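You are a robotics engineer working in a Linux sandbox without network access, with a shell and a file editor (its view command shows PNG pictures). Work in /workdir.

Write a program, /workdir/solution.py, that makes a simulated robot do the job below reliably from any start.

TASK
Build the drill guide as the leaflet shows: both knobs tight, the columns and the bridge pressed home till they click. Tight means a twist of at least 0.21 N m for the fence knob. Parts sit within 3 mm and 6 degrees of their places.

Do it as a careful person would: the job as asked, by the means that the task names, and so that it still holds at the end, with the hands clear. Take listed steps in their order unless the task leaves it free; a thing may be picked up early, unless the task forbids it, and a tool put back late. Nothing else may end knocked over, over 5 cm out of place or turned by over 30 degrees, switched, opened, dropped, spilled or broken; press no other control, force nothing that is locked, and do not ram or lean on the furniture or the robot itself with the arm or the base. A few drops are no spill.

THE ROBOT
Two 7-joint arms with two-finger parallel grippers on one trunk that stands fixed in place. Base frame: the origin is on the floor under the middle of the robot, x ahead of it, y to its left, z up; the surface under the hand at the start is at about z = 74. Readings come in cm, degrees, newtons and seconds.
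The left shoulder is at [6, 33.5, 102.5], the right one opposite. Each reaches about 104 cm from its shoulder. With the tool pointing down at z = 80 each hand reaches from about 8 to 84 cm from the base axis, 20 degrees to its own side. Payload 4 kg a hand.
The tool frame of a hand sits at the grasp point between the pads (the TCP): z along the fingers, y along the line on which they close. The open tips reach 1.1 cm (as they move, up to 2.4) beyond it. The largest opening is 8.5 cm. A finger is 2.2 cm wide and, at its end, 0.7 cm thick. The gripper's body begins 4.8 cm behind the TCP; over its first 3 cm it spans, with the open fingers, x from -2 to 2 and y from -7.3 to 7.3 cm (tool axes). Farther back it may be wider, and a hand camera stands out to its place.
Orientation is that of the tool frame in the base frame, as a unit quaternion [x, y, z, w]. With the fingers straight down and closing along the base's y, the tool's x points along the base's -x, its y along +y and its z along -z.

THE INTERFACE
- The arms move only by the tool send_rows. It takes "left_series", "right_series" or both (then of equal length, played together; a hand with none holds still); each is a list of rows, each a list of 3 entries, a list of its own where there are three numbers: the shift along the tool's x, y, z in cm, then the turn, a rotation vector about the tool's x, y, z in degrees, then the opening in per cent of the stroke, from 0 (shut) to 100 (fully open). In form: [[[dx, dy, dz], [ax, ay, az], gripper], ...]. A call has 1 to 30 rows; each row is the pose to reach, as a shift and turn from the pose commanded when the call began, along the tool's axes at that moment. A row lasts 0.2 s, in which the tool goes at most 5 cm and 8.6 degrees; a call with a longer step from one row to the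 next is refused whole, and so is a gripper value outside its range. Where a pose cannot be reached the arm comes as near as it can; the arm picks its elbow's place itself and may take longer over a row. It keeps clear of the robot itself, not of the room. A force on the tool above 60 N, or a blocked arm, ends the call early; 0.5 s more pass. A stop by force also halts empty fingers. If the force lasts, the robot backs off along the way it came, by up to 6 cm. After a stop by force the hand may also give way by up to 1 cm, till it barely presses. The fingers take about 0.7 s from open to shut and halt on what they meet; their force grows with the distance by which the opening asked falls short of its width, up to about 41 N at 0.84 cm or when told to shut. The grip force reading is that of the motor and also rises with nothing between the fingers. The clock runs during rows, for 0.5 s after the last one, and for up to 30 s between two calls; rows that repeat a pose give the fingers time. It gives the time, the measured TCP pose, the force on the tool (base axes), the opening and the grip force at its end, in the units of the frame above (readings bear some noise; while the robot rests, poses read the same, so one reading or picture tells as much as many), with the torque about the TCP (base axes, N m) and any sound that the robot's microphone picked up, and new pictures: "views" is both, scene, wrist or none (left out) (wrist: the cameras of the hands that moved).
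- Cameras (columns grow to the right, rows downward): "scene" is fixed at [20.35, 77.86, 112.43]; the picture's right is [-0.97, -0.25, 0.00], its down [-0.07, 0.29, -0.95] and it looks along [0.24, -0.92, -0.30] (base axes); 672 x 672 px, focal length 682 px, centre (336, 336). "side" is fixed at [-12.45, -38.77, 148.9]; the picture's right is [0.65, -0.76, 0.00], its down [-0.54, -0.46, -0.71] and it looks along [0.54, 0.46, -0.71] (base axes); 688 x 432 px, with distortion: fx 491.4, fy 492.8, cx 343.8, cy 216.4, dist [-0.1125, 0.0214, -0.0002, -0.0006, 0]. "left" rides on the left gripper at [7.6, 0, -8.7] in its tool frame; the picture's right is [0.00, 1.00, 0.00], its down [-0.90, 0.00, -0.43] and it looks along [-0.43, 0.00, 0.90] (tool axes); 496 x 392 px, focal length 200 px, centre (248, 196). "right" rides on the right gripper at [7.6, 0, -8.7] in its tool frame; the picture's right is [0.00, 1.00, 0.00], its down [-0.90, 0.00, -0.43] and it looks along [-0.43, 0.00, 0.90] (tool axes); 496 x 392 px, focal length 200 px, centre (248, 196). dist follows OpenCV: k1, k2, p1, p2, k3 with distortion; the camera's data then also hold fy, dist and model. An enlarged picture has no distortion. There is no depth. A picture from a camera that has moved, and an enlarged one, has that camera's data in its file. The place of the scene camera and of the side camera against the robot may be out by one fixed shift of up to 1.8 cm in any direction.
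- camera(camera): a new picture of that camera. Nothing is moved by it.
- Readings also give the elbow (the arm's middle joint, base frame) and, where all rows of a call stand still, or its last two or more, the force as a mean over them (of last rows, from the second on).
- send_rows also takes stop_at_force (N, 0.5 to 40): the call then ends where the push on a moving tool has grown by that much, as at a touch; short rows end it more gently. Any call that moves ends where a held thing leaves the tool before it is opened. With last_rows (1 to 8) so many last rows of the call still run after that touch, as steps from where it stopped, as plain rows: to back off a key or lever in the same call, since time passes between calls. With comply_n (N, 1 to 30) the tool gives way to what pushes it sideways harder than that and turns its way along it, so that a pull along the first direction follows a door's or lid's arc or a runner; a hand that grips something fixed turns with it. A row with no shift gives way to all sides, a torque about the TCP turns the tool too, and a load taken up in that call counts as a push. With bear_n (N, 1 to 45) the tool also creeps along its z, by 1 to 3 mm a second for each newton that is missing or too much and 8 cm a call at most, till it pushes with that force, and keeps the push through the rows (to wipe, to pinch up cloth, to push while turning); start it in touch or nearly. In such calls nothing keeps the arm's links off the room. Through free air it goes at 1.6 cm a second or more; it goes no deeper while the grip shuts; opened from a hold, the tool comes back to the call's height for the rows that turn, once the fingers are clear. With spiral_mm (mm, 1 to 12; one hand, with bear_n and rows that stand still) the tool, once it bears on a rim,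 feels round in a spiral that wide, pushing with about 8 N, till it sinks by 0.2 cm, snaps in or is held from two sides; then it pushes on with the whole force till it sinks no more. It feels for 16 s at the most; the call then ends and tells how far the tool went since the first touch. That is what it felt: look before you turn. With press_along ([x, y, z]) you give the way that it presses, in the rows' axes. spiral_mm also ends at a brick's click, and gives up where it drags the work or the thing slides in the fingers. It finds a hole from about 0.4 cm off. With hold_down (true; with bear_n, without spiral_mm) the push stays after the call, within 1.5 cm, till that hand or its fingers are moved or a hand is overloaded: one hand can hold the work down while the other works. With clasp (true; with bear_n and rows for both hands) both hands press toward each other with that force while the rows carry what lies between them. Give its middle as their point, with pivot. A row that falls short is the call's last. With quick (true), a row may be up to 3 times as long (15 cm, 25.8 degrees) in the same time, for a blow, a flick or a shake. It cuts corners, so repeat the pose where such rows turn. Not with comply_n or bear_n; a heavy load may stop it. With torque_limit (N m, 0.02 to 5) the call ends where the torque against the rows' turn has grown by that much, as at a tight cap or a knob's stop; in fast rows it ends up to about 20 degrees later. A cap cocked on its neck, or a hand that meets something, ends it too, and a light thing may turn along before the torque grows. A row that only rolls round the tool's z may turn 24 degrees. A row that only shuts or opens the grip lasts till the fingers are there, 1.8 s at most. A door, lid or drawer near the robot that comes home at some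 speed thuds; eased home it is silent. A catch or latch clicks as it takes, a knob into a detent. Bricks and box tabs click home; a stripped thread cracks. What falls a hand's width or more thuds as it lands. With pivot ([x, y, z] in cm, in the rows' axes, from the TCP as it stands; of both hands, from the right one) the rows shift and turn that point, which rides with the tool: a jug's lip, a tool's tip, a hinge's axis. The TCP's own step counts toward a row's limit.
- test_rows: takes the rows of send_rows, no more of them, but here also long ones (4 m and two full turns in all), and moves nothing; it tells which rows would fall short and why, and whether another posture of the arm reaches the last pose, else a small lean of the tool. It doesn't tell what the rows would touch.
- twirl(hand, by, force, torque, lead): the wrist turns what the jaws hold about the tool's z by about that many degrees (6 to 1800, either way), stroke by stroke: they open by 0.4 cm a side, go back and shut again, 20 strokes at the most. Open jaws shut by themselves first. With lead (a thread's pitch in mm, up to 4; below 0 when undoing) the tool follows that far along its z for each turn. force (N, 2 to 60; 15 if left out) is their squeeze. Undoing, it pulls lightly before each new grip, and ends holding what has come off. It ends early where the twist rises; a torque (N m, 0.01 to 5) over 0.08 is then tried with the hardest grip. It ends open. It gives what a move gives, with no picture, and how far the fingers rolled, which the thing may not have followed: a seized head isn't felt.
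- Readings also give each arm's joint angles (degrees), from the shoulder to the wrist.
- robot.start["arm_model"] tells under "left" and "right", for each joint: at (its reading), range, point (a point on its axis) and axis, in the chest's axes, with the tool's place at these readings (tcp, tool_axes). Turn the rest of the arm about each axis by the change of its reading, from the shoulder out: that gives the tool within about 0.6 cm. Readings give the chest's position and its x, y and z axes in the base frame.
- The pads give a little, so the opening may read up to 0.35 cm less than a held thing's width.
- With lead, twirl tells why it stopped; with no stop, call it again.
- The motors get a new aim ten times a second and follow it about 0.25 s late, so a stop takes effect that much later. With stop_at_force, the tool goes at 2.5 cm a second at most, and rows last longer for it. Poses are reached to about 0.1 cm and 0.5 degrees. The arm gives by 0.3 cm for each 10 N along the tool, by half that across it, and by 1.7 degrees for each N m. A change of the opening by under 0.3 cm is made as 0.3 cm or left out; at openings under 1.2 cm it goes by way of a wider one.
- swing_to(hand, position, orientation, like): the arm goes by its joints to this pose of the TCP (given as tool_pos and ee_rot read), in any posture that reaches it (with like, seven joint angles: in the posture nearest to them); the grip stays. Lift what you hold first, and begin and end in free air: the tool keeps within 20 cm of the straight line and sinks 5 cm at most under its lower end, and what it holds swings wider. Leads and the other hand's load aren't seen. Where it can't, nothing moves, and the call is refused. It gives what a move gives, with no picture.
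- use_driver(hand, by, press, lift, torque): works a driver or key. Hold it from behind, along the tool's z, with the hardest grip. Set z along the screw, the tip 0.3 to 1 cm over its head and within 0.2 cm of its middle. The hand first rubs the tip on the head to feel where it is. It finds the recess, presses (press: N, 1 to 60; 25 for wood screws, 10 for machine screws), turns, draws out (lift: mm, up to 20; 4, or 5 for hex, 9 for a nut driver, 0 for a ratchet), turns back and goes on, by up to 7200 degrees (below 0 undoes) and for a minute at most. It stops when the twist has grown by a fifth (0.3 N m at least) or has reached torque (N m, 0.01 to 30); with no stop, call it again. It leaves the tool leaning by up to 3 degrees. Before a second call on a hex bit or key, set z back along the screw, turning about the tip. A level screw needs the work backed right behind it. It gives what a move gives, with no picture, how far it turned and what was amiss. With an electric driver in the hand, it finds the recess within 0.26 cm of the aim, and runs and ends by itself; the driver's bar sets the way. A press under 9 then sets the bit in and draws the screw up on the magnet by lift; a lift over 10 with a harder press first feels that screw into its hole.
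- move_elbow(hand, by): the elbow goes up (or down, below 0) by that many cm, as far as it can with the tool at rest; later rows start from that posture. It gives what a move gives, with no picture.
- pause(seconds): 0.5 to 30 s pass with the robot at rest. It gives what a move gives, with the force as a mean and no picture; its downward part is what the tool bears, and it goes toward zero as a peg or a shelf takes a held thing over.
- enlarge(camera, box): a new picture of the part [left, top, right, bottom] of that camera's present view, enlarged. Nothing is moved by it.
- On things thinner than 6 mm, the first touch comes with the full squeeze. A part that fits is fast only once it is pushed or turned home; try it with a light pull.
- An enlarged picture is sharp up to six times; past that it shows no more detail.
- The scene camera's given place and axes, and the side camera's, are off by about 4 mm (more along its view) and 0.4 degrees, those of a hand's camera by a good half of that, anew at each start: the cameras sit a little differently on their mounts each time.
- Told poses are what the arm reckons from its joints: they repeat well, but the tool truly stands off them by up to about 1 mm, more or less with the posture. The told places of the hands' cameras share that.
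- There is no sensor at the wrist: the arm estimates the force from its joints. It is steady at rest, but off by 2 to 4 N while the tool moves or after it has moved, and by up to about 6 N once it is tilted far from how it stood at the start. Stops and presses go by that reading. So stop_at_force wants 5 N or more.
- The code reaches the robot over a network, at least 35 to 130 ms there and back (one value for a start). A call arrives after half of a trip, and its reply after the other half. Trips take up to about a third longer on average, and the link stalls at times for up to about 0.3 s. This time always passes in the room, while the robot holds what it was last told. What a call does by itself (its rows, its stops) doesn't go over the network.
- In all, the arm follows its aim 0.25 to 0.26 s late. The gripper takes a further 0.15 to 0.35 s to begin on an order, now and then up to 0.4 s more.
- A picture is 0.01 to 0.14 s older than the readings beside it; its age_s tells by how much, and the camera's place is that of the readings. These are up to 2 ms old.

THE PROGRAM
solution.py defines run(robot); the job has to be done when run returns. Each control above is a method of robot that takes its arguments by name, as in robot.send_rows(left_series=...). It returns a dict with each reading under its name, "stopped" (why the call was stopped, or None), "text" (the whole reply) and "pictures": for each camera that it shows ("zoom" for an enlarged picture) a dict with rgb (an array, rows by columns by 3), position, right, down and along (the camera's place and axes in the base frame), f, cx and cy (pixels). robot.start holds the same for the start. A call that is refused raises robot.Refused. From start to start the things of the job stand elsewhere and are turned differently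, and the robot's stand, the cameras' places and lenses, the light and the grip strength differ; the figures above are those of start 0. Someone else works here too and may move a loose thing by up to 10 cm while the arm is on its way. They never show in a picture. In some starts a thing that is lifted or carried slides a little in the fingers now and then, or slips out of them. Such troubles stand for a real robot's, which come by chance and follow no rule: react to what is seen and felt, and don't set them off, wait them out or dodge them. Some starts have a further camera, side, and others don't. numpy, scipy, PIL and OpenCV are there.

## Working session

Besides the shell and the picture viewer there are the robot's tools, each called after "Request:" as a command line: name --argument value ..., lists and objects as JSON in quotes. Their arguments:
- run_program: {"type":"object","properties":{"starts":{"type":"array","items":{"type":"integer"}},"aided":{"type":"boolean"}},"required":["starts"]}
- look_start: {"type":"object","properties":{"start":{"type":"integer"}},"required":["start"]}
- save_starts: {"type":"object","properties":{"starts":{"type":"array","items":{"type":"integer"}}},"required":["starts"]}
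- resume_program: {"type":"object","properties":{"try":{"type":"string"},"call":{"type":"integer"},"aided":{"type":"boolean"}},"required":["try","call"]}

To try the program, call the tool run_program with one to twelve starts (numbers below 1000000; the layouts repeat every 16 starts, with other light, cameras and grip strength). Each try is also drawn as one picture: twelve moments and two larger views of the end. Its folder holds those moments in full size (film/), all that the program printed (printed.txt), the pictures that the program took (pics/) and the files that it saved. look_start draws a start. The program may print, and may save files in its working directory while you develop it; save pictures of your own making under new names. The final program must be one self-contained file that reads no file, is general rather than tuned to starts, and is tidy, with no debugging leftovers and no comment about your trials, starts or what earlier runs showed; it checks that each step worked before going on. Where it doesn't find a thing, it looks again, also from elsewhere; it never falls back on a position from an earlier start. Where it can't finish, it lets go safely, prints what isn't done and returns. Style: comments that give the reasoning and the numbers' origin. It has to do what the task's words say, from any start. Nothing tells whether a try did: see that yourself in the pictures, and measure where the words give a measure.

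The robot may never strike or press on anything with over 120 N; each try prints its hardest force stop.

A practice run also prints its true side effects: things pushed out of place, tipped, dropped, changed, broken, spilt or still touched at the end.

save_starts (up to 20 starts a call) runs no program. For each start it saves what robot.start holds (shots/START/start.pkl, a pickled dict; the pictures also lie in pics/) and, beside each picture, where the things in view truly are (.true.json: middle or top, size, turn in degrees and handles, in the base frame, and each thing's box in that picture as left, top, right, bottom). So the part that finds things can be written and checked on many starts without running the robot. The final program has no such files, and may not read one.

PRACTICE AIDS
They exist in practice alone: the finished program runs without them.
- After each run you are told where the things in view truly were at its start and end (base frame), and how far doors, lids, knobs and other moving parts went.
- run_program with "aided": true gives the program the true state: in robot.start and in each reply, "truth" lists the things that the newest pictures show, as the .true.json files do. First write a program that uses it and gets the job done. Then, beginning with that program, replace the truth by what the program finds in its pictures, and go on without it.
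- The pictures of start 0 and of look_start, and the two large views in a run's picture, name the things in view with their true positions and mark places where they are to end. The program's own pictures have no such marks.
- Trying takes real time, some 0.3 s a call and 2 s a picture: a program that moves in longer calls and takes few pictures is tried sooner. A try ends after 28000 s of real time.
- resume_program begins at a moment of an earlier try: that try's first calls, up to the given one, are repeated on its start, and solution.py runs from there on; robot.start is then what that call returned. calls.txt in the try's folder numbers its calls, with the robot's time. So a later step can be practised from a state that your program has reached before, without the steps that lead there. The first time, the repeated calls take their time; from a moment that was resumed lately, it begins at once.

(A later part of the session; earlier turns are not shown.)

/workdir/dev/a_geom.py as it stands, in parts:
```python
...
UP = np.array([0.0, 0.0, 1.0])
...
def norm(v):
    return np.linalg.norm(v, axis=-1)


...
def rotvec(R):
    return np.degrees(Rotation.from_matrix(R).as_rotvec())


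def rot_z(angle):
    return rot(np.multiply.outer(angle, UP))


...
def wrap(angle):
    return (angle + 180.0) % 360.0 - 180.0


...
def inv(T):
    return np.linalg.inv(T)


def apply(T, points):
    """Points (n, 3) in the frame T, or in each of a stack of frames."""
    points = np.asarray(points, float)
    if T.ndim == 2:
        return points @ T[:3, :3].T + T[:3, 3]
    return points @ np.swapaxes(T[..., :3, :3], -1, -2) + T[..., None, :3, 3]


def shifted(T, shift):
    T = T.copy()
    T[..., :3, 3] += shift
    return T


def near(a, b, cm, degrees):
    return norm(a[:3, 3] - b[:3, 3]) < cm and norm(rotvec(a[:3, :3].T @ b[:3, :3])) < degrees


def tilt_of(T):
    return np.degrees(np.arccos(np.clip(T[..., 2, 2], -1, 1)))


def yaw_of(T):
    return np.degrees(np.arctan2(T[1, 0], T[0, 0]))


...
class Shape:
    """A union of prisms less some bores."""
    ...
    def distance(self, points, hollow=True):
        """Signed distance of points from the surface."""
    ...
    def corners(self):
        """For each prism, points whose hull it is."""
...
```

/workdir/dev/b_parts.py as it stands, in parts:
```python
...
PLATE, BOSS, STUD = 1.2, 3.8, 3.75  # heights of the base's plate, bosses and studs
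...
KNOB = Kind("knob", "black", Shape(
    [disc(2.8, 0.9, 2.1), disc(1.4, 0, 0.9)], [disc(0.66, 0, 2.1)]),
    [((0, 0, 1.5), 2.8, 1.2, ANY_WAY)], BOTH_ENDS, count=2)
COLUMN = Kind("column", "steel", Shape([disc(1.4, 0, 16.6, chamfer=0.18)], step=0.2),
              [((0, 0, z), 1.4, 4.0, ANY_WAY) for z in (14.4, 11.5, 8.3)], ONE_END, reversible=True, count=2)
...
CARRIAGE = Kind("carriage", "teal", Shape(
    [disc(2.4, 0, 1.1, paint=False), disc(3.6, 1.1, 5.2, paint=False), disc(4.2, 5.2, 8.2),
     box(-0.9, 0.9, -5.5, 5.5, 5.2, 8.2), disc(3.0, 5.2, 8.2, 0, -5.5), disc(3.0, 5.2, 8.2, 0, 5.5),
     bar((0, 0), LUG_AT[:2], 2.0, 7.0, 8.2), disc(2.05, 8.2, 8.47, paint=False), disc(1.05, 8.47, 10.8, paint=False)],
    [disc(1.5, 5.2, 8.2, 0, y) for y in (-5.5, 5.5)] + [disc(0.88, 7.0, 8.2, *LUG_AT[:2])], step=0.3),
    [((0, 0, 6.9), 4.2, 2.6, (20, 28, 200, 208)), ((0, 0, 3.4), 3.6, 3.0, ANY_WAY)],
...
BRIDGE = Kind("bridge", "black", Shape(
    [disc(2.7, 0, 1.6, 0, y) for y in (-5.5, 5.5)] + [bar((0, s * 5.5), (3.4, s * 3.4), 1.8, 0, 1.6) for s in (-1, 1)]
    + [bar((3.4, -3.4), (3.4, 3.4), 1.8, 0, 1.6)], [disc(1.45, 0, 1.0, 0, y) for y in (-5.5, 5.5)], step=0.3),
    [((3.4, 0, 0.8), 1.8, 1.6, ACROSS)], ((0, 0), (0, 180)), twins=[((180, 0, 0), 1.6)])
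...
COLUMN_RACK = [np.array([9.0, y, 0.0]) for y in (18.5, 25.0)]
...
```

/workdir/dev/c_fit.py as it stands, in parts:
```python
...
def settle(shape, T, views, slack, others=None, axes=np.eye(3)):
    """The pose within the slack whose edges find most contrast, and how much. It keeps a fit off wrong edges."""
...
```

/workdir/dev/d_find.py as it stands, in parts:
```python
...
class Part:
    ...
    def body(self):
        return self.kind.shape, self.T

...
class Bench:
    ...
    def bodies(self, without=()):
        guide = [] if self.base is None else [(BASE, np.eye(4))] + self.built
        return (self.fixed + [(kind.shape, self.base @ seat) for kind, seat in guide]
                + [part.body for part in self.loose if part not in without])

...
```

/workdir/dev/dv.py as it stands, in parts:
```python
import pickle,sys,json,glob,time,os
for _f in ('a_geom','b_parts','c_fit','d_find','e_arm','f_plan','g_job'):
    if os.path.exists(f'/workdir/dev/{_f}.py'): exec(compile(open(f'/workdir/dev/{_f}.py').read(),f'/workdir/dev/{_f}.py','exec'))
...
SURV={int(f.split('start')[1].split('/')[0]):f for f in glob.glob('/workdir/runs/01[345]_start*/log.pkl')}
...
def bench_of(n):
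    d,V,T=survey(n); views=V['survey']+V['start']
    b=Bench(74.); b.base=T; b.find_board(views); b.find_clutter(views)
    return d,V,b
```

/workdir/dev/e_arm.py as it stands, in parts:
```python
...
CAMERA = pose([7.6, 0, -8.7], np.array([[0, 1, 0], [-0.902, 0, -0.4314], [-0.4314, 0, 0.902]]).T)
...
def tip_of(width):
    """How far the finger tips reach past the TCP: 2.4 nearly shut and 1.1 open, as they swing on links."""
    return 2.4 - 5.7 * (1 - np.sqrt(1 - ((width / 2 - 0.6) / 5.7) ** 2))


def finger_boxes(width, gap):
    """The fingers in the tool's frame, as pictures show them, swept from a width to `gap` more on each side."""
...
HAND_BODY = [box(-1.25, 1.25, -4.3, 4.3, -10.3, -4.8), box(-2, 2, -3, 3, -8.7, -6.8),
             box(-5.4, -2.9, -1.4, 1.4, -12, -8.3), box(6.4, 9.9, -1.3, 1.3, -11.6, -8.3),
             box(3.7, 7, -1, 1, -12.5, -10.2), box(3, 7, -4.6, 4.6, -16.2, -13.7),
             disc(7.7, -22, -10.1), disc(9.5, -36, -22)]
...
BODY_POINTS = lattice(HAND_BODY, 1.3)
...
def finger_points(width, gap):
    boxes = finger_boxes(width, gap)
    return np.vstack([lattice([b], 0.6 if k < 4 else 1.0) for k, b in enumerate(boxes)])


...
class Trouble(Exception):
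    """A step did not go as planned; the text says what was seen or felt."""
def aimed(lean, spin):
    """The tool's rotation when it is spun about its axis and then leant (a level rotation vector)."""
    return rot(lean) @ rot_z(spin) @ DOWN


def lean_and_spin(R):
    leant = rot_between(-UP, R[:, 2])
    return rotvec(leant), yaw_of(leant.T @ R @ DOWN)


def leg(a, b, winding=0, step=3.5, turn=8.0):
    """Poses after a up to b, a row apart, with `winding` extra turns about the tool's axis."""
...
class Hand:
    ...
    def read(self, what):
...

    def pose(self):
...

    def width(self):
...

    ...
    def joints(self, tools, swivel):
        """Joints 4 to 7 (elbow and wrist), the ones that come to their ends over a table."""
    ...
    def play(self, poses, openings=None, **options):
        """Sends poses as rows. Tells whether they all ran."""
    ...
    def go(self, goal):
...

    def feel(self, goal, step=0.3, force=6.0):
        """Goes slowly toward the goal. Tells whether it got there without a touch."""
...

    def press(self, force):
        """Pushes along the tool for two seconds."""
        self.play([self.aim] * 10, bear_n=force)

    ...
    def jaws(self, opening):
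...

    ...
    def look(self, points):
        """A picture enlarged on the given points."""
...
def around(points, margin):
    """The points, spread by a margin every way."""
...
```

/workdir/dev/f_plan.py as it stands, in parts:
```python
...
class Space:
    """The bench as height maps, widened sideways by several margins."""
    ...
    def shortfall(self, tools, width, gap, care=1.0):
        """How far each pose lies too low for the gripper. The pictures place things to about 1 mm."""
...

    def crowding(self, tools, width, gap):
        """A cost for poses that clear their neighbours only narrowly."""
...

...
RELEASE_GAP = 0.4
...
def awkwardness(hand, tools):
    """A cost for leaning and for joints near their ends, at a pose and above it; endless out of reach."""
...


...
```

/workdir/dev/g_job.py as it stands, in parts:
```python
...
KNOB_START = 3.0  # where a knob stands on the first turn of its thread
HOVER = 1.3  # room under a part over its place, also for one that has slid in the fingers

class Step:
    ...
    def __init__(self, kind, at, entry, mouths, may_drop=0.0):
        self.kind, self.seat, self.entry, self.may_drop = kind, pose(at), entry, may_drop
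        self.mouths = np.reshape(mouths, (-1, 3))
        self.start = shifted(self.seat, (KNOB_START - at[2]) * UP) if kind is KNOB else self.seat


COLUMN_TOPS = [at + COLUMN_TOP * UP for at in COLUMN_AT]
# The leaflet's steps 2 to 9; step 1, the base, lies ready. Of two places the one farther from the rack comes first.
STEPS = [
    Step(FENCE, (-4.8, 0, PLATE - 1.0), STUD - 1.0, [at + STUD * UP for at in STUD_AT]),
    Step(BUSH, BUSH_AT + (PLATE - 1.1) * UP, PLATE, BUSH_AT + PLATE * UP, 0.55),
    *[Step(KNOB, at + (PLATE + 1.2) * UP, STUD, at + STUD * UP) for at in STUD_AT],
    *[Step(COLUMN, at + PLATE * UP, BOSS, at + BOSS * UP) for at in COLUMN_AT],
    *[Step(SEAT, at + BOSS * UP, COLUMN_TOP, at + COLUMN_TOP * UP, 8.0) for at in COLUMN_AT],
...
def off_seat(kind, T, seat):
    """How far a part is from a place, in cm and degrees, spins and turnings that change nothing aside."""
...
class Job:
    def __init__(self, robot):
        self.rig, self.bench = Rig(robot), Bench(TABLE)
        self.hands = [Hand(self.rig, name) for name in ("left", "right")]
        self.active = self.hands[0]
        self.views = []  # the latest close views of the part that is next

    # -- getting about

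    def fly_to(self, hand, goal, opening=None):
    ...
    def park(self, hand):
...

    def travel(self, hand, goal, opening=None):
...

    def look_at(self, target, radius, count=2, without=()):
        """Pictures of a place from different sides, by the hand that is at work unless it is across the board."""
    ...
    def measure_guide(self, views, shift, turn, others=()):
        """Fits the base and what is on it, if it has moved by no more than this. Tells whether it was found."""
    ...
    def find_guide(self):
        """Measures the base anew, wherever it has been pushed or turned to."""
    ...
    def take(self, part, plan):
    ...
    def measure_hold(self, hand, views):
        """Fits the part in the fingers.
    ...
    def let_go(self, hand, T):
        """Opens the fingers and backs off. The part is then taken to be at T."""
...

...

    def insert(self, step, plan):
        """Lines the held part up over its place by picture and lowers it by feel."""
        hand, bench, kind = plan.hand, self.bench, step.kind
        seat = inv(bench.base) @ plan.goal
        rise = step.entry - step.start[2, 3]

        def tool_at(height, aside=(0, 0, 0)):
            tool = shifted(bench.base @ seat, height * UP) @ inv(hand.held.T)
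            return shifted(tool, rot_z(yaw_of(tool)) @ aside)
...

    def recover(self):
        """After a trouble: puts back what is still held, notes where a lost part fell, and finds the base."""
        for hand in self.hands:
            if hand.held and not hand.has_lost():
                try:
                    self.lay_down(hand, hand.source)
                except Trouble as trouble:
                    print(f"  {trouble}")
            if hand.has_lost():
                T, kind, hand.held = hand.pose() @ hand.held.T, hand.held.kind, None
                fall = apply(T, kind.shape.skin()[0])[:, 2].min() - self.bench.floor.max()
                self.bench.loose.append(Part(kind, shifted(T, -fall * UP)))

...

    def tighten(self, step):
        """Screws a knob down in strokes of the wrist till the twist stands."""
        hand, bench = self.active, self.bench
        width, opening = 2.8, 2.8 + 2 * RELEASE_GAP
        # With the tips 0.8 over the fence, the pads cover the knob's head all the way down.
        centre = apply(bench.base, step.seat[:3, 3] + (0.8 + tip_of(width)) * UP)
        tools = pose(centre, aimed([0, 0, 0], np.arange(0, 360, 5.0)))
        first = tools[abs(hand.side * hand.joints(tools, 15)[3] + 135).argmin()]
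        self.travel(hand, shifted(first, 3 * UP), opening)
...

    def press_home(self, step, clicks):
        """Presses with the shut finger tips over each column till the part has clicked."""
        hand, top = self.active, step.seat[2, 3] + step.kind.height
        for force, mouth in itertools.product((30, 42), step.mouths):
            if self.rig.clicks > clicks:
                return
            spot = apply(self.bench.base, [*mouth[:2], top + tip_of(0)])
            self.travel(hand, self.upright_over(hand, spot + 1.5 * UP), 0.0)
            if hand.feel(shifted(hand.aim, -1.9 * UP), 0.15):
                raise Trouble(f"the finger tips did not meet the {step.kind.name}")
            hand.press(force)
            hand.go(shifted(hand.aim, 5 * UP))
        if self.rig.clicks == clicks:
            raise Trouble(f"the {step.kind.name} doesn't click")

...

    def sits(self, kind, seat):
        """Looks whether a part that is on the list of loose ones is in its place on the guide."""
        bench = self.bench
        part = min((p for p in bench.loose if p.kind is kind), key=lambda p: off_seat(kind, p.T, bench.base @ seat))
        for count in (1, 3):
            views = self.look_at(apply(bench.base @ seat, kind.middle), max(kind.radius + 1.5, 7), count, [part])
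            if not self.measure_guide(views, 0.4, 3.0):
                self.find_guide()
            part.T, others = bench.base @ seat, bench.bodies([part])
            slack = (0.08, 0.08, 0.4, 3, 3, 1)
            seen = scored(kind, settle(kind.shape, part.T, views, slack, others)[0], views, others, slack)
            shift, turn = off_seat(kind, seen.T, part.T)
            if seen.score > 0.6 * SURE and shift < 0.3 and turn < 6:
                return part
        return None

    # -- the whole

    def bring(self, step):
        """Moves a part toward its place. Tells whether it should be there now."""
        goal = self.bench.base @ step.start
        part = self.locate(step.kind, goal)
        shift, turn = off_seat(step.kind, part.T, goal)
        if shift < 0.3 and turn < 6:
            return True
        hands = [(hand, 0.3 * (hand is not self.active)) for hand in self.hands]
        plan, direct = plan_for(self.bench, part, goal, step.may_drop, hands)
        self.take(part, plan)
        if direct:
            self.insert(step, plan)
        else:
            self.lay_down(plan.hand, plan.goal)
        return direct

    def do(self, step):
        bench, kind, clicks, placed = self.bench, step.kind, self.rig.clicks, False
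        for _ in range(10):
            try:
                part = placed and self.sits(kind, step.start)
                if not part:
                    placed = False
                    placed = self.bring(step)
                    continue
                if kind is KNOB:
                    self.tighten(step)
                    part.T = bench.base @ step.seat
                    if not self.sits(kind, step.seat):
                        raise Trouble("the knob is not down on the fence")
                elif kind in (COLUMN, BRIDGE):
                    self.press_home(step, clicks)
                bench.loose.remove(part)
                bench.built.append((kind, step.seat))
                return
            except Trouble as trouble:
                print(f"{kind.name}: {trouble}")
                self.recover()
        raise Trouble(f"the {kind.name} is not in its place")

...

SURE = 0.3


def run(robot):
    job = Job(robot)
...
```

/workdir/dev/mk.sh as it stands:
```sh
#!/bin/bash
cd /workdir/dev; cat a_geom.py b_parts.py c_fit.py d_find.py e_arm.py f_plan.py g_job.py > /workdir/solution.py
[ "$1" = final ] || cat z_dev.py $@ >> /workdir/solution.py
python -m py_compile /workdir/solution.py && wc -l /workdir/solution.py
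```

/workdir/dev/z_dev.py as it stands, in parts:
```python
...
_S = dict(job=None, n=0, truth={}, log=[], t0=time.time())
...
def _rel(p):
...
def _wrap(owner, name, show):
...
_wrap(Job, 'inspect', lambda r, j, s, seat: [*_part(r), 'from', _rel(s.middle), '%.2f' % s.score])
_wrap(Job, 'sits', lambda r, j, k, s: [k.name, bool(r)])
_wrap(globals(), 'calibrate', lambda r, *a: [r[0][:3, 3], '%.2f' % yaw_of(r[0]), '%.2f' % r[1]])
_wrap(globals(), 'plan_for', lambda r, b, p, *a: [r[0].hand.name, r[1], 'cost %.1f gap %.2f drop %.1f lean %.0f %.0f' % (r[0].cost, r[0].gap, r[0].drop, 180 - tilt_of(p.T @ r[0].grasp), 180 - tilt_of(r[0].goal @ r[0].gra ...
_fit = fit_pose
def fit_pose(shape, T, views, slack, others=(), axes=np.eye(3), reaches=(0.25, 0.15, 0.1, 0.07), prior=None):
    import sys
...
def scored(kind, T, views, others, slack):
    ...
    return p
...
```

```bash
cd /workdir/dev; cat > g_knob.py <<'EOF'


# ---------------------------------------------------------------------------
# Screwing a knob down
# ---------------------------------------------------------------------------

KNOB_WIDTH = 2.8
RUN_DOWN = 2080  # degrees: a knob goes 0.6 cm down a 1 mm thread, so it meets the fence after 2160
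LONG_STROKE, SHORT_STROKE = 260, 60  # the wrist has some 270 degrees to give


class Spinner:
    """A hand that stands upright over a knob and turns it in strokes of the wrist."""

    def __init__(self, hand, seat):
        # With the tips 0.8 over the fence, the pads cover the knob's head all the way down.
        tools = pose(seat + (0.8 + tip_of(KNOB_WIDTH)) * UP, aimed([0, 0, 0], np.arange(0, 360, 5.0)))
        self.first = tools[abs(hand.side * hand.joints(tools, 15)[3] + 135).argmin()]  # the wrist wound back
        self.hand, self.angle, self.grip, self.opening = hand, 0.0, 0.0, KNOB_WIDTH + 2 * RELEASE_GAP

    def at(self, angle, down=0.0):
        return shifted(self.first @ pose(R=rot_z(angle)), -down * UP)

    def roll(self, end, stride=23.0, down=0.0, **options):
        """Rolls the tool to an angle. Tells whether it got there."""
        angles = np.linspace(self.angle, end, max(int(np.ceil(abs(end - self.angle) / stride)), 1) + 1)[1:]
        arrived = self.hand.play([self.at(angle, down) for angle in angles], **options)
        self.angle = end if arrived else (rotvec(self.first[:3, :3].T @ self.hand.aim[:3, :3])[2] + 40) % 360 - 40
        return arrived

    def shut(self):
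        hand = self.hand
        hand.jaws(self.grip)
        if abs(hand.width() - KNOB_WIDTH) > 0.4:
            raise Trouble("the knob is not between the fingers")
        # At 36 N the pads slip at about 0.4 N m, which spares the thread. The full force takes 0.84 cm of squeeze.
        if not self.grip and hand.read("grip_force") > 38:
            self.grip = hand.width() - 0.84 * 36 / hand.read("grip_force")
            hand.jaws(self.grip)

    def open(self):
        self.hand.jaws(self.opening)

    def long_stroke(self):
        """Turns a knob that runs free. Tells whether it still does."""
        self.roll(0)
        self.shut()
        # 0.45 cm of give in the arm bears down with some 10 N: the thread takes, and the base stays.
        self.hand.play([self.at(0, 0.2), self.at(0, 0.4)])
        free = self.roll(LONG_STROKE, down=0.45, torque_limit=0.28)
        self.open()
        return free

    def twists(self, angles):
        """The twist read at each of the angles. Each reading errs afresh by some 0.07 N m."""
        readings = []
        for angle in angles:
            if not self.roll(angle):
                raise Trouble("the wrist stopped on the knob")
            readings.append(self.hand.read("moment")[2])
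        return readings

    def finish(self, start):
        """Turns in short strokes till the twist stands, well over the 0.21 N m that count as tight.

        The twist grows by only 0.1 N m in 30 degrees, and it peaks for a moment where the knob catches on
        the fence. So it is taken as a mean over a stroke, against that of the empty way back, and twice.
        """
        idle, firm = [], 0
        for _ in range(20):
            idle += self.twists(start + np.linspace(0.75, 0, 4) * SHORT_STROKE)
            self.shut()
            held = self.twists(start + np.linspace(0.125, 1, 8) * SHORT_STROKE)
            self.open()
            firm += np.mean(held) - np.mean(idle) > 0.26
            if firm == 2:
                return
        raise Trouble("the knob doesn't come tight")


def steadying_pose(bench, hand, busy):
    """A pose with the shut finger tips just over the base's plate, clear of the other hand's `busy` poses."""
    space, s = Space(bench), hand.side
    spots = apply(bench.base, [(4.8, 6.5 * s, PLATE + 0.3), (-1.6, 7.5 * s, PLATE + 0.3)])
    turns = np.array([aimed(rot_z(s * azimuth) @ [0, lean, 0], spin) for lean in (12, 22, 32)
                      for azimuth in (45, 90, 135) for spin in range(0, 360, 20)])
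    fingers, tips = finger_points(0.0, 0.0), tip_of(0) * turns[:, :, 2] * [1, 1, 0]
    tips[:, 2] = (turns[:, 2] @ fingers.T).min(1)
    tools = np.vstack([pose(spot - tips, turns) for spot in spots])
    costs = awkwardness(hand, tools) + space.crowding(shifted(tools, 0.3 * UP), 0.0, 0.0)
    costs[space.shortfall(tools, 0.0, 0.0) > 0] = np.inf
    other = Shape(finger_boxes(KNOB_WIDTH, RELEASE_GAP) + HAND_BODY)
    for tool in tools[np.argsort(costs)[:np.isfinite(costs).sum()]]:
        points = np.vstack([apply(tool, np.vstack([fingers, BODY_POINTS])) + rise * UP for rise in (0, 6, 12, 18)])
        if all(other.distance(apply(inv(T), points), False).min() > 2.5 for T in busy):
            return tool
    raise Trouble("the other hand finds no room to hold the base")
EOF
python - <<'EOF'
import re
s=open('g_job.py').read()
a=s.index('    def tighten(self, step):'); b=s.index('    def press_home(')
s=s[:a]+'''    def hold_base(self, hand, busy):
        """Presses the base down with one hand. Its own weight holds it against only about 0.3 N m."""
        tool = steadying_pose(self.bench, hand, busy)
        self.fly_to(hand, shifted(tool, UP), 0.0)
        if hand.feel(shifted(tool, -UP), 0.15):
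            raise Trouble("the fingers did not meet the base")
        hand.press(20, hold_down=True, press_along=(-UP @ tool[:3, :3]).tolist())

    def tighten(self, step):
        """Runs a knob down with the hand on its side, and tightens it while the other hand holds the base."""
        hand, helper = sorted(self.hands, key=lambda h: -h.side * step.seat[1, 3])
        spinner = Spinner(hand, apply(self.bench.base, step.seat[:3, 3]))
        self.travel(hand, spinner.at(0, -3), spinner.opening)
        try:
            if not hand.feel(spinner.at(0), 0.4):
                raise Trouble("the fingers met something on their way to the knob")
            while self.turned < RUN_DOWN:
                self.turned = self.turned + LONG_STROKE if spinner.long_stroke() else RUN_DOWN
            # For the short strokes the camera, which juts out by 10 cm, is turned away from the other hand.
            start = min(range(0, LONG_STROKE - SHORT_STROKE + 1, 20),
                        key=lambda a: spinner.at(a + SHORT_STROKE / 2)[:2, 0] @ [0.5, helper.side])
            spinner.roll(start + SHORT_STROKE)
            self.hold_base(helper, [spinner.at(start + share * SHORT_STROKE) for share in (0, 0.5, 1)])
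            spinner.finish(start)
        finally:
            spinner.open()
            if not near(helper.aim, helper.rest, 2, 20):
                helper.go(shifted(helper.aim, 5 * UP))
                self.park(helper)
            hand.go(shifted(hand.aim, 3 * UP))

'''+s[b:]
s=s.replace('''        self.views = []  # the latest close views of the part that is next
''','''        self.views = []  # the latest close views of the part that is next
        self.turned = 0  # how far the knob that was put on last has been run down
''')
s=s.replace('''        self.start = shifted(self.seat, (KNOB_START - at[2]) * UP) if kind is KNOB else self.seat
''','''        self.start = shifted(self.seat, (KNOB_START - at[2]) * UP) if kind is KNOB else self.seat
        self.midway = (self.start + self.seat) / 2

    def has(self, T):
        """Whether a pose on the base is the part's place, to the task's 3 mm and 6 degrees, screwed down or not."""
        offs = [off_seat(self.kind, T, place) for place in (self.start, self.midway, self.seat)]
        return any(shift < 0.3 and turn < 6 for shift, turn in offs)
''')
a=s.index('    def sits(self'); b=s.index('    # -- the whole')
s=s[:a]+'''    def sits(self, step, expected):
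        """Looks whether a part that is on the list of loose ones is in its place. Gives it, as it was seen."""
        bench, kind = self.bench, step.kind
        part = min((p for p in bench.loose if p.kind is kind),
                   key=lambda p: off_seat(kind, p.T, bench.base @ expected))
        for count in (1, 3):
            views = self.look_at(apply(bench.base @ expected, kind.middle), max(kind.radius + 1.5, 7), count, [part])
            if not self.measure_guide(views, 0.4, 3.0):
                self.find_guide()
            part.T, others = bench.base @ expected, bench.bodies([part])
            slack = (0.08, 0.08, 0.6 if kind is KNOB else 0.4, 3, 3, 1)
            seen = scored(kind, settle(kind.shape, part.T, views, slack, others)[0], views, others, slack)
            if seen.score > 0.6 * SURE and step.has(inv(bench.base) @ seen.T):
                part.T = seen.T
                return part
        return None

'''+s[b:]
s=s.replace('''        shift, turn = off_seat(step.kind, part.T, goal)
        if shift < 0.3 and turn < 6:
            return True
''','''        if step.has(inv(self.bench.base) @ part.T):
            return True
''')
s=s.replace('''        self.take(part, plan)
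        if direct:''','''        self.take(part, plan)
        self.turned = 0
        if direct:''')
s=s.replace("placed and self.sits(kind, step.start)","placed and self.sits(step, step.start)")
s=s.replace('''                    part.T = bench.base @ step.seat
                    if not self.sits(kind, step.seat):
                        raise Trouble("the knob is not down on the fence")
''','''                    # One view tells the height to about 2 mm; a knob that is jammed on the first turn stands 6 higher.
                    if not self.sits(step, step.seat) or off_seat(kind, part.T, bench.base @ step.seat)[0] > 0.4:
                        raise Trouble("the knob is not down on the fence")
''')
a=s.index('    def insert(self'); b=s.index('    def recover(')
s=s[:a]+'''    def play_of(self, step, views, load):
        """How far the step's mouths lie from where the guide as a whole puts them: its parts have some play."""
        bench, shifts = self.bench, []
        for mouth, (kind, seat) in itertools.product(step.mouths, bench.built):
            local, T = apply(inv(seat), mouth), bench.base @ seat
            if kind in (COLUMN, CARRIAGE) and kind.shape.distance(local, False) < 0.05:
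                others = [body for body in bench.bodies() if not np.allclose(body[1], T)] + [load]
                seen, _ = fit_pose(kind.shape, T, views, (0.1, 0.1, 0.01, 0.3, 0.3, 0.3), others, reaches=(0.12, 0.07))
                shifts.append(apply(seen, local) - apply(T, local))
        return np.clip(np.mean(shifts or [0 * UP], 0), -0.15, 0.15) * [1, 1, 0]

    def insert(self, step, plan):
        """Lines the held part up over its place by picture and lowers it by feel."""
        hand, bench, kind = plan.hand, self.bench, step.kind
        seat = inv(bench.base) @ plan.goal
        rise, offset = step.entry - step.start[2, 3], 0 * UP

        def tool_at(height):
            return shifted(bench.base @ seat, offset + height * UP) @ inv(hand.held.T)

        def above():
            return hand.pose()[2, 3] - tool_at(0)[2, 3]

        self.travel(hand, tool_at(rise + HOVER))
        # The fits leave 0.5 mm of play, and the arm misses by up to 1. The picture is least sure along the
        # tool's x, so further tries go that way first.
        for aside in ((0, 0), (0, 0), (-0.1, 0), (0.1, 0), (0, 0.08), (0, -0.08), (-0.2, 0), (0.2, 0)):
            T = hand.pose() @ hand.held.T
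            mouth = min(apply(bench.base, step.mouths), key=lambda p: norm(p - (hand.pose() @ CAMERA)[:3, 3]))
            views = [hand.look(around([mouth, mouth + HOVER * UP], 2.4)),
                     hand.look(np.vstack([around(mouth, 5), apply(T, np.vstack(kind.shape.corners()))]))]
            if self.measure_hold(hand, views) < 0.15:
                raise Trouble(f"the {kind.name} can't be made out in the fingers")
            load = kind.shape, hand.pose() @ hand.held.T
            if not self.measure_guide(views, 0.25, 1.0, [load]):
                raise Trouble("the base is no longer where it was seen")
            offset = self.play_of(step, views, load) + rot_z(yaw_of(hand.aim)) @ [*aside, 0]
            hand.go(tool_at(rise + 0.5))
            if hand.feel(tool_at(rise - 0.5), 0.15):
                # Well in, a stop means that the part rubs; it is guided there and may be pushed a little harder.
                for force in (6, 8, 10):
                    if (hand.feel(tool_at(plan.drop - 0.1 * (plan.drop == 0)), 0.4, force)
                            or not plan.drop + 0.4 < above() < rise - 1.0):
                        break
            if above() < plan.drop + 0.4:
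                break
            hand.go(shifted(hand.aim, (rise + HOVER - above()) * UP))
        else:
            raise Trouble(f"the {kind.name} doesn't go in")
        if kind in (COLUMN, BRIDGE) and tilt_of(hand.aim) > 170:
            hand.press(28)
            hand.play(leg(hand.aim, shifted(hand.aim, 0.8 * UP)))
        self.let_go(hand, bench.base @ step.start)

'''+s[b:]
s=s.replace("SURE = 0.3\n\n\n","").replace("HOVER = 1.3","SURE = 0.3  # from close by, parts score 0.4 to 0.8 and things mistaken for them under 0.25\nHOVER = 1.3")
open('g_job.py','w').write(s)
s=open('e_arm.py').read()
s=s.replace('''    def press(self, force):
        """Pushes along the tool for two seconds."""
        self.play([self.aim] * 10, bear_n=force)''','''    def press(self, force, **options):
        """Pushes along the tool for two seconds."""
        self.play([self.aim] * 10, bear_n=force, **options)''')
open('e_arm.py','w').write(s)
s=open('z_dev.py').read()
s=s.replace("lambda r, j, k, s: [k.name, bool(r)]","lambda r, j, k, s: [k.kind.name, bool(r)]")
s=s.replace("_fit = fit_pose\n","""_wrap(Job, 'play_of', lambda r, *a: [r])
_wrap(globals(), 'steadying_pose', lambda r, *a: [_rel(r[:3, 3]), lean_and_spin(r[:3, :3])])
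def _knob(r, sp, angles):
    T = _S['log'][-1][2].get('truth') or []; p = sp.hand.pose()[:3, 3]
    k = [t for t in T if t['name'] == 'fence knob']; b = [t for t in T if t['name'] == 'guide base']
    k = min(k, key=lambda t: norm(t['centre'] - p)) if k else None
    return ['TW %.2f' % np.mean(r), np.array(r), 'rel', k and b and wrap(k['yaw'] - b[0]['yaw']), b and b[0]['centre'][:2], b and b[0]['yaw']]
_wrap(Spinner, 'twists', _knob)
_fit = fit_pose
""")
open('z_dev.py','w').write(s)
EOF
sed -i 's/f_plan.py g_job.py/f_plan.py g_knob.py g_job.py/' mk.sh; sed -i "s/'f_plan','g_job'/'f_plan','g_knob','g_job'/" dv.py
cat > t24.py <<'EOF'
from dv import *
for n in range(16):
  if n not in SURV: continue
  d,V,b=bench_of(n); st=pickle.load(open(glob.glob('/workdir/runs/018_start29/log.pkl')[0],'rb'))[0]
  class R: start=st; Refused=Exception
  j=Job(R()); j.bench=b
  for at in COLUMN_RACK: b.loose.append(Part(COLUMN,b.board@pose(at)))
  for t in d['truth']:
      if t['name']=='guide carriage': b.loose.append(Part(CARRIAGE,pose([*t['centre'][:2],75.2],rot_z(t['yaw']+90))))
  b.built=[(s.kind,s.seat) for s in STEPS[:4]]
  for step in STEPS[2:4]:
    hand, helper = sorted(j.hands, key=lambda h: -h.side * step.seat[1, 3])
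    sp=Spinner(hand, apply(b.base, step.seat[:3, 3]))
    start = min(range(0, LONG_STROKE - SHORT_STROKE + 1, 20), key=lambda a: sp.at(a + SHORT_STROKE / 2)[:2, 0] @ [0.5, helper.side])
    t=time.time(); T=steadying_pose(b,helper,[sp.at(start+k*30) for k in range(3)])
    print(n,hand.name,start,'cam %.0f'%yaw_of(sp.at(start+30)),T[:3,3]-b.base[:3,3],lean_and_spin(T[:3,:3])[0],'cam %.0f'%yaw_of(T),'%.1fs'%(time.time()-t))
  if n>5: break
EOF
python t24.py
```

```text
(no output)
```

```bash
cd /workdir/dev; ls -la; wc -l a_geom.py b_parts.py c_fit.py d_find.py e_arm.py f_plan.py g_knob.py g_job.py z_dev.py; cat mk.sh
```

```text
total 300
drwxr-xr-x 3 agent agent  4096 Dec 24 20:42 .
drwxr-xr-x 8 agent agent  4096 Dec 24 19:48 ..
-rw-r--r-- 1 agent agent   278 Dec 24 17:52 M13left.pkl
-rw-r--r-- 1 agent agent   278 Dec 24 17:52 M13right.pkl
-rw-r--r-- 1 agent agent 11794 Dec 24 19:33 a_geom.py
-rw-r--r-- 1 agent agent  6226 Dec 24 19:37 b_parts.py
-rw-r--r-- 1 agent agent 12846 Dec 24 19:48 c_fit.py
drwxr-xr-x 2 agent agent  4096 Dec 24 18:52 cache
-rw-r--r-- 1 agent agent 19148 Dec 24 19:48 d_find.py
-rw-r--r-- 1 agent agent  3499 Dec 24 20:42 dv.py
-rw-r--r-- 1 agent agent 12084 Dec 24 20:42 e_arm.py
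-rw-r--r-- 1 agent agent 13215 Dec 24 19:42 f_plan.py
-rw-r--r-- 1 agent agent 26676 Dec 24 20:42 g_job.py
-rw-r--r-- 1 agent agent  4814 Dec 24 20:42 g_knob.py
-rw-r--r-- 1 agent agent  1594 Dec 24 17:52 kin.py
-rw-r--r-- 1 agent agent   983 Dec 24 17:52 kin_body.py
-rw-r--r-- 1 agent agent   815 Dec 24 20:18 knobs.py
-rwxr-xr-x 1 agent agent   402 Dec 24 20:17 lg.sh
-rw-r--r-- 1 agent agent  1960 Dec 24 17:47 meas.py
-rwxr-xr-x 1 agent agent   266 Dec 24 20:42 mk.sh
-rw-r--r-- 1 agent agent   464 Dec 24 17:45 mont.py
-rw-r--r-- 1 agent agent  2573 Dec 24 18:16 p12.py
-rw-r--r-- 1 agent agent  2668 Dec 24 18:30 p_survey.py
-rw-r--r-- 1 agent agent  3775 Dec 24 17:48 probe_lib.py
-rw-r--r-- 1 agent agent  1118 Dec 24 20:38 replay.py
-rw-r--r-- 1 agent agent   400 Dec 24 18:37 t1.py
-rw-r--r-- 1 agent agent   957 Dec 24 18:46 t10.py
-rw-r--r-- 1 agent agent   838 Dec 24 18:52 t11.py
-rw-r--r-- 1 agent agent   872 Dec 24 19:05 t12.py
-rw-r--r-- 1 agent agent   291 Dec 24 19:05 t13.py
-rw-r--r-- 1 agent agent   606 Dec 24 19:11 t14.py
-rw-r--r-- 1 agent agent   812 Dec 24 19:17 t15.py
-rw-r--r-- 1 agent agent  1751 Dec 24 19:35 t16.py
-rw-r--r-- 1 agent agent   476 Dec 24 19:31 t17.py
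-rw-r--r-- 1 agent agent  1294 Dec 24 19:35 t18.py
-rw-r--r-- 1 agent agent  1689 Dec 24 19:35 t19.py
-rw-r--r-- 1 agent agent  1612 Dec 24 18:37 t2.py
-rw-r--r-- 1 agent agent   186 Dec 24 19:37 t20.py
-rw-r--r-- 1 agent agent  1086 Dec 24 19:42 t21.py
-rw-r--r-- 1 agent agent   817 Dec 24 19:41 t22.py
-rw-r--r-- 1 agent agent   670 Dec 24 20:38 t23.py
-rw-r--r-- 1 agent agent  1035 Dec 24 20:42 t24.py
-rw-r--r-- 1 agent agent   437 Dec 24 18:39 t3.py
-rw-r--r-- 1 agent agent   524 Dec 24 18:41 t4.py
-rw-r--r-- 1 agent agent  1246 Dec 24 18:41 t5.py
-rw-r--r-- 1 agent agent   501 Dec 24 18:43 t6.py
-rw-r--r-- 1 agent agent   440 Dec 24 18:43 t7.py
-rw-r--r-- 1 agent agent   800 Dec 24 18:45 t8.py
-rw-r--r-- 1 agent agent   690 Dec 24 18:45 t9.py
-rw-r--r-- 1 agent agent  1663 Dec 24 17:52 t_cal.py
-rw-r--r-- 1 agent agent  3852 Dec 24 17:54 t_dims.py
-rw-r--r-- 1 agent agent  7026 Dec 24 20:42 z_dev.py
   274 a_geom.py
    93 b_parts.py
   261 c_fit.py
   353 d_find.py
   260 e_arm.py
   236 f_plan.py
    97 g_knob.py
   510 g_job.py
   103 z_dev.py
  2187 total
#!/bin/bash
cd /workdir/dev; cat a_geom.py b_parts.py c_fit.py d_find.py e_arm.py f_plan.py g_knob.py g_job.py > /workdir/solution.py
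[ "$1" = final ] || cat z_dev.py $@ >> /workdir/solution.py
python -m py_compile /workdir/solution.py && wc -l /workdir/solution.py
```

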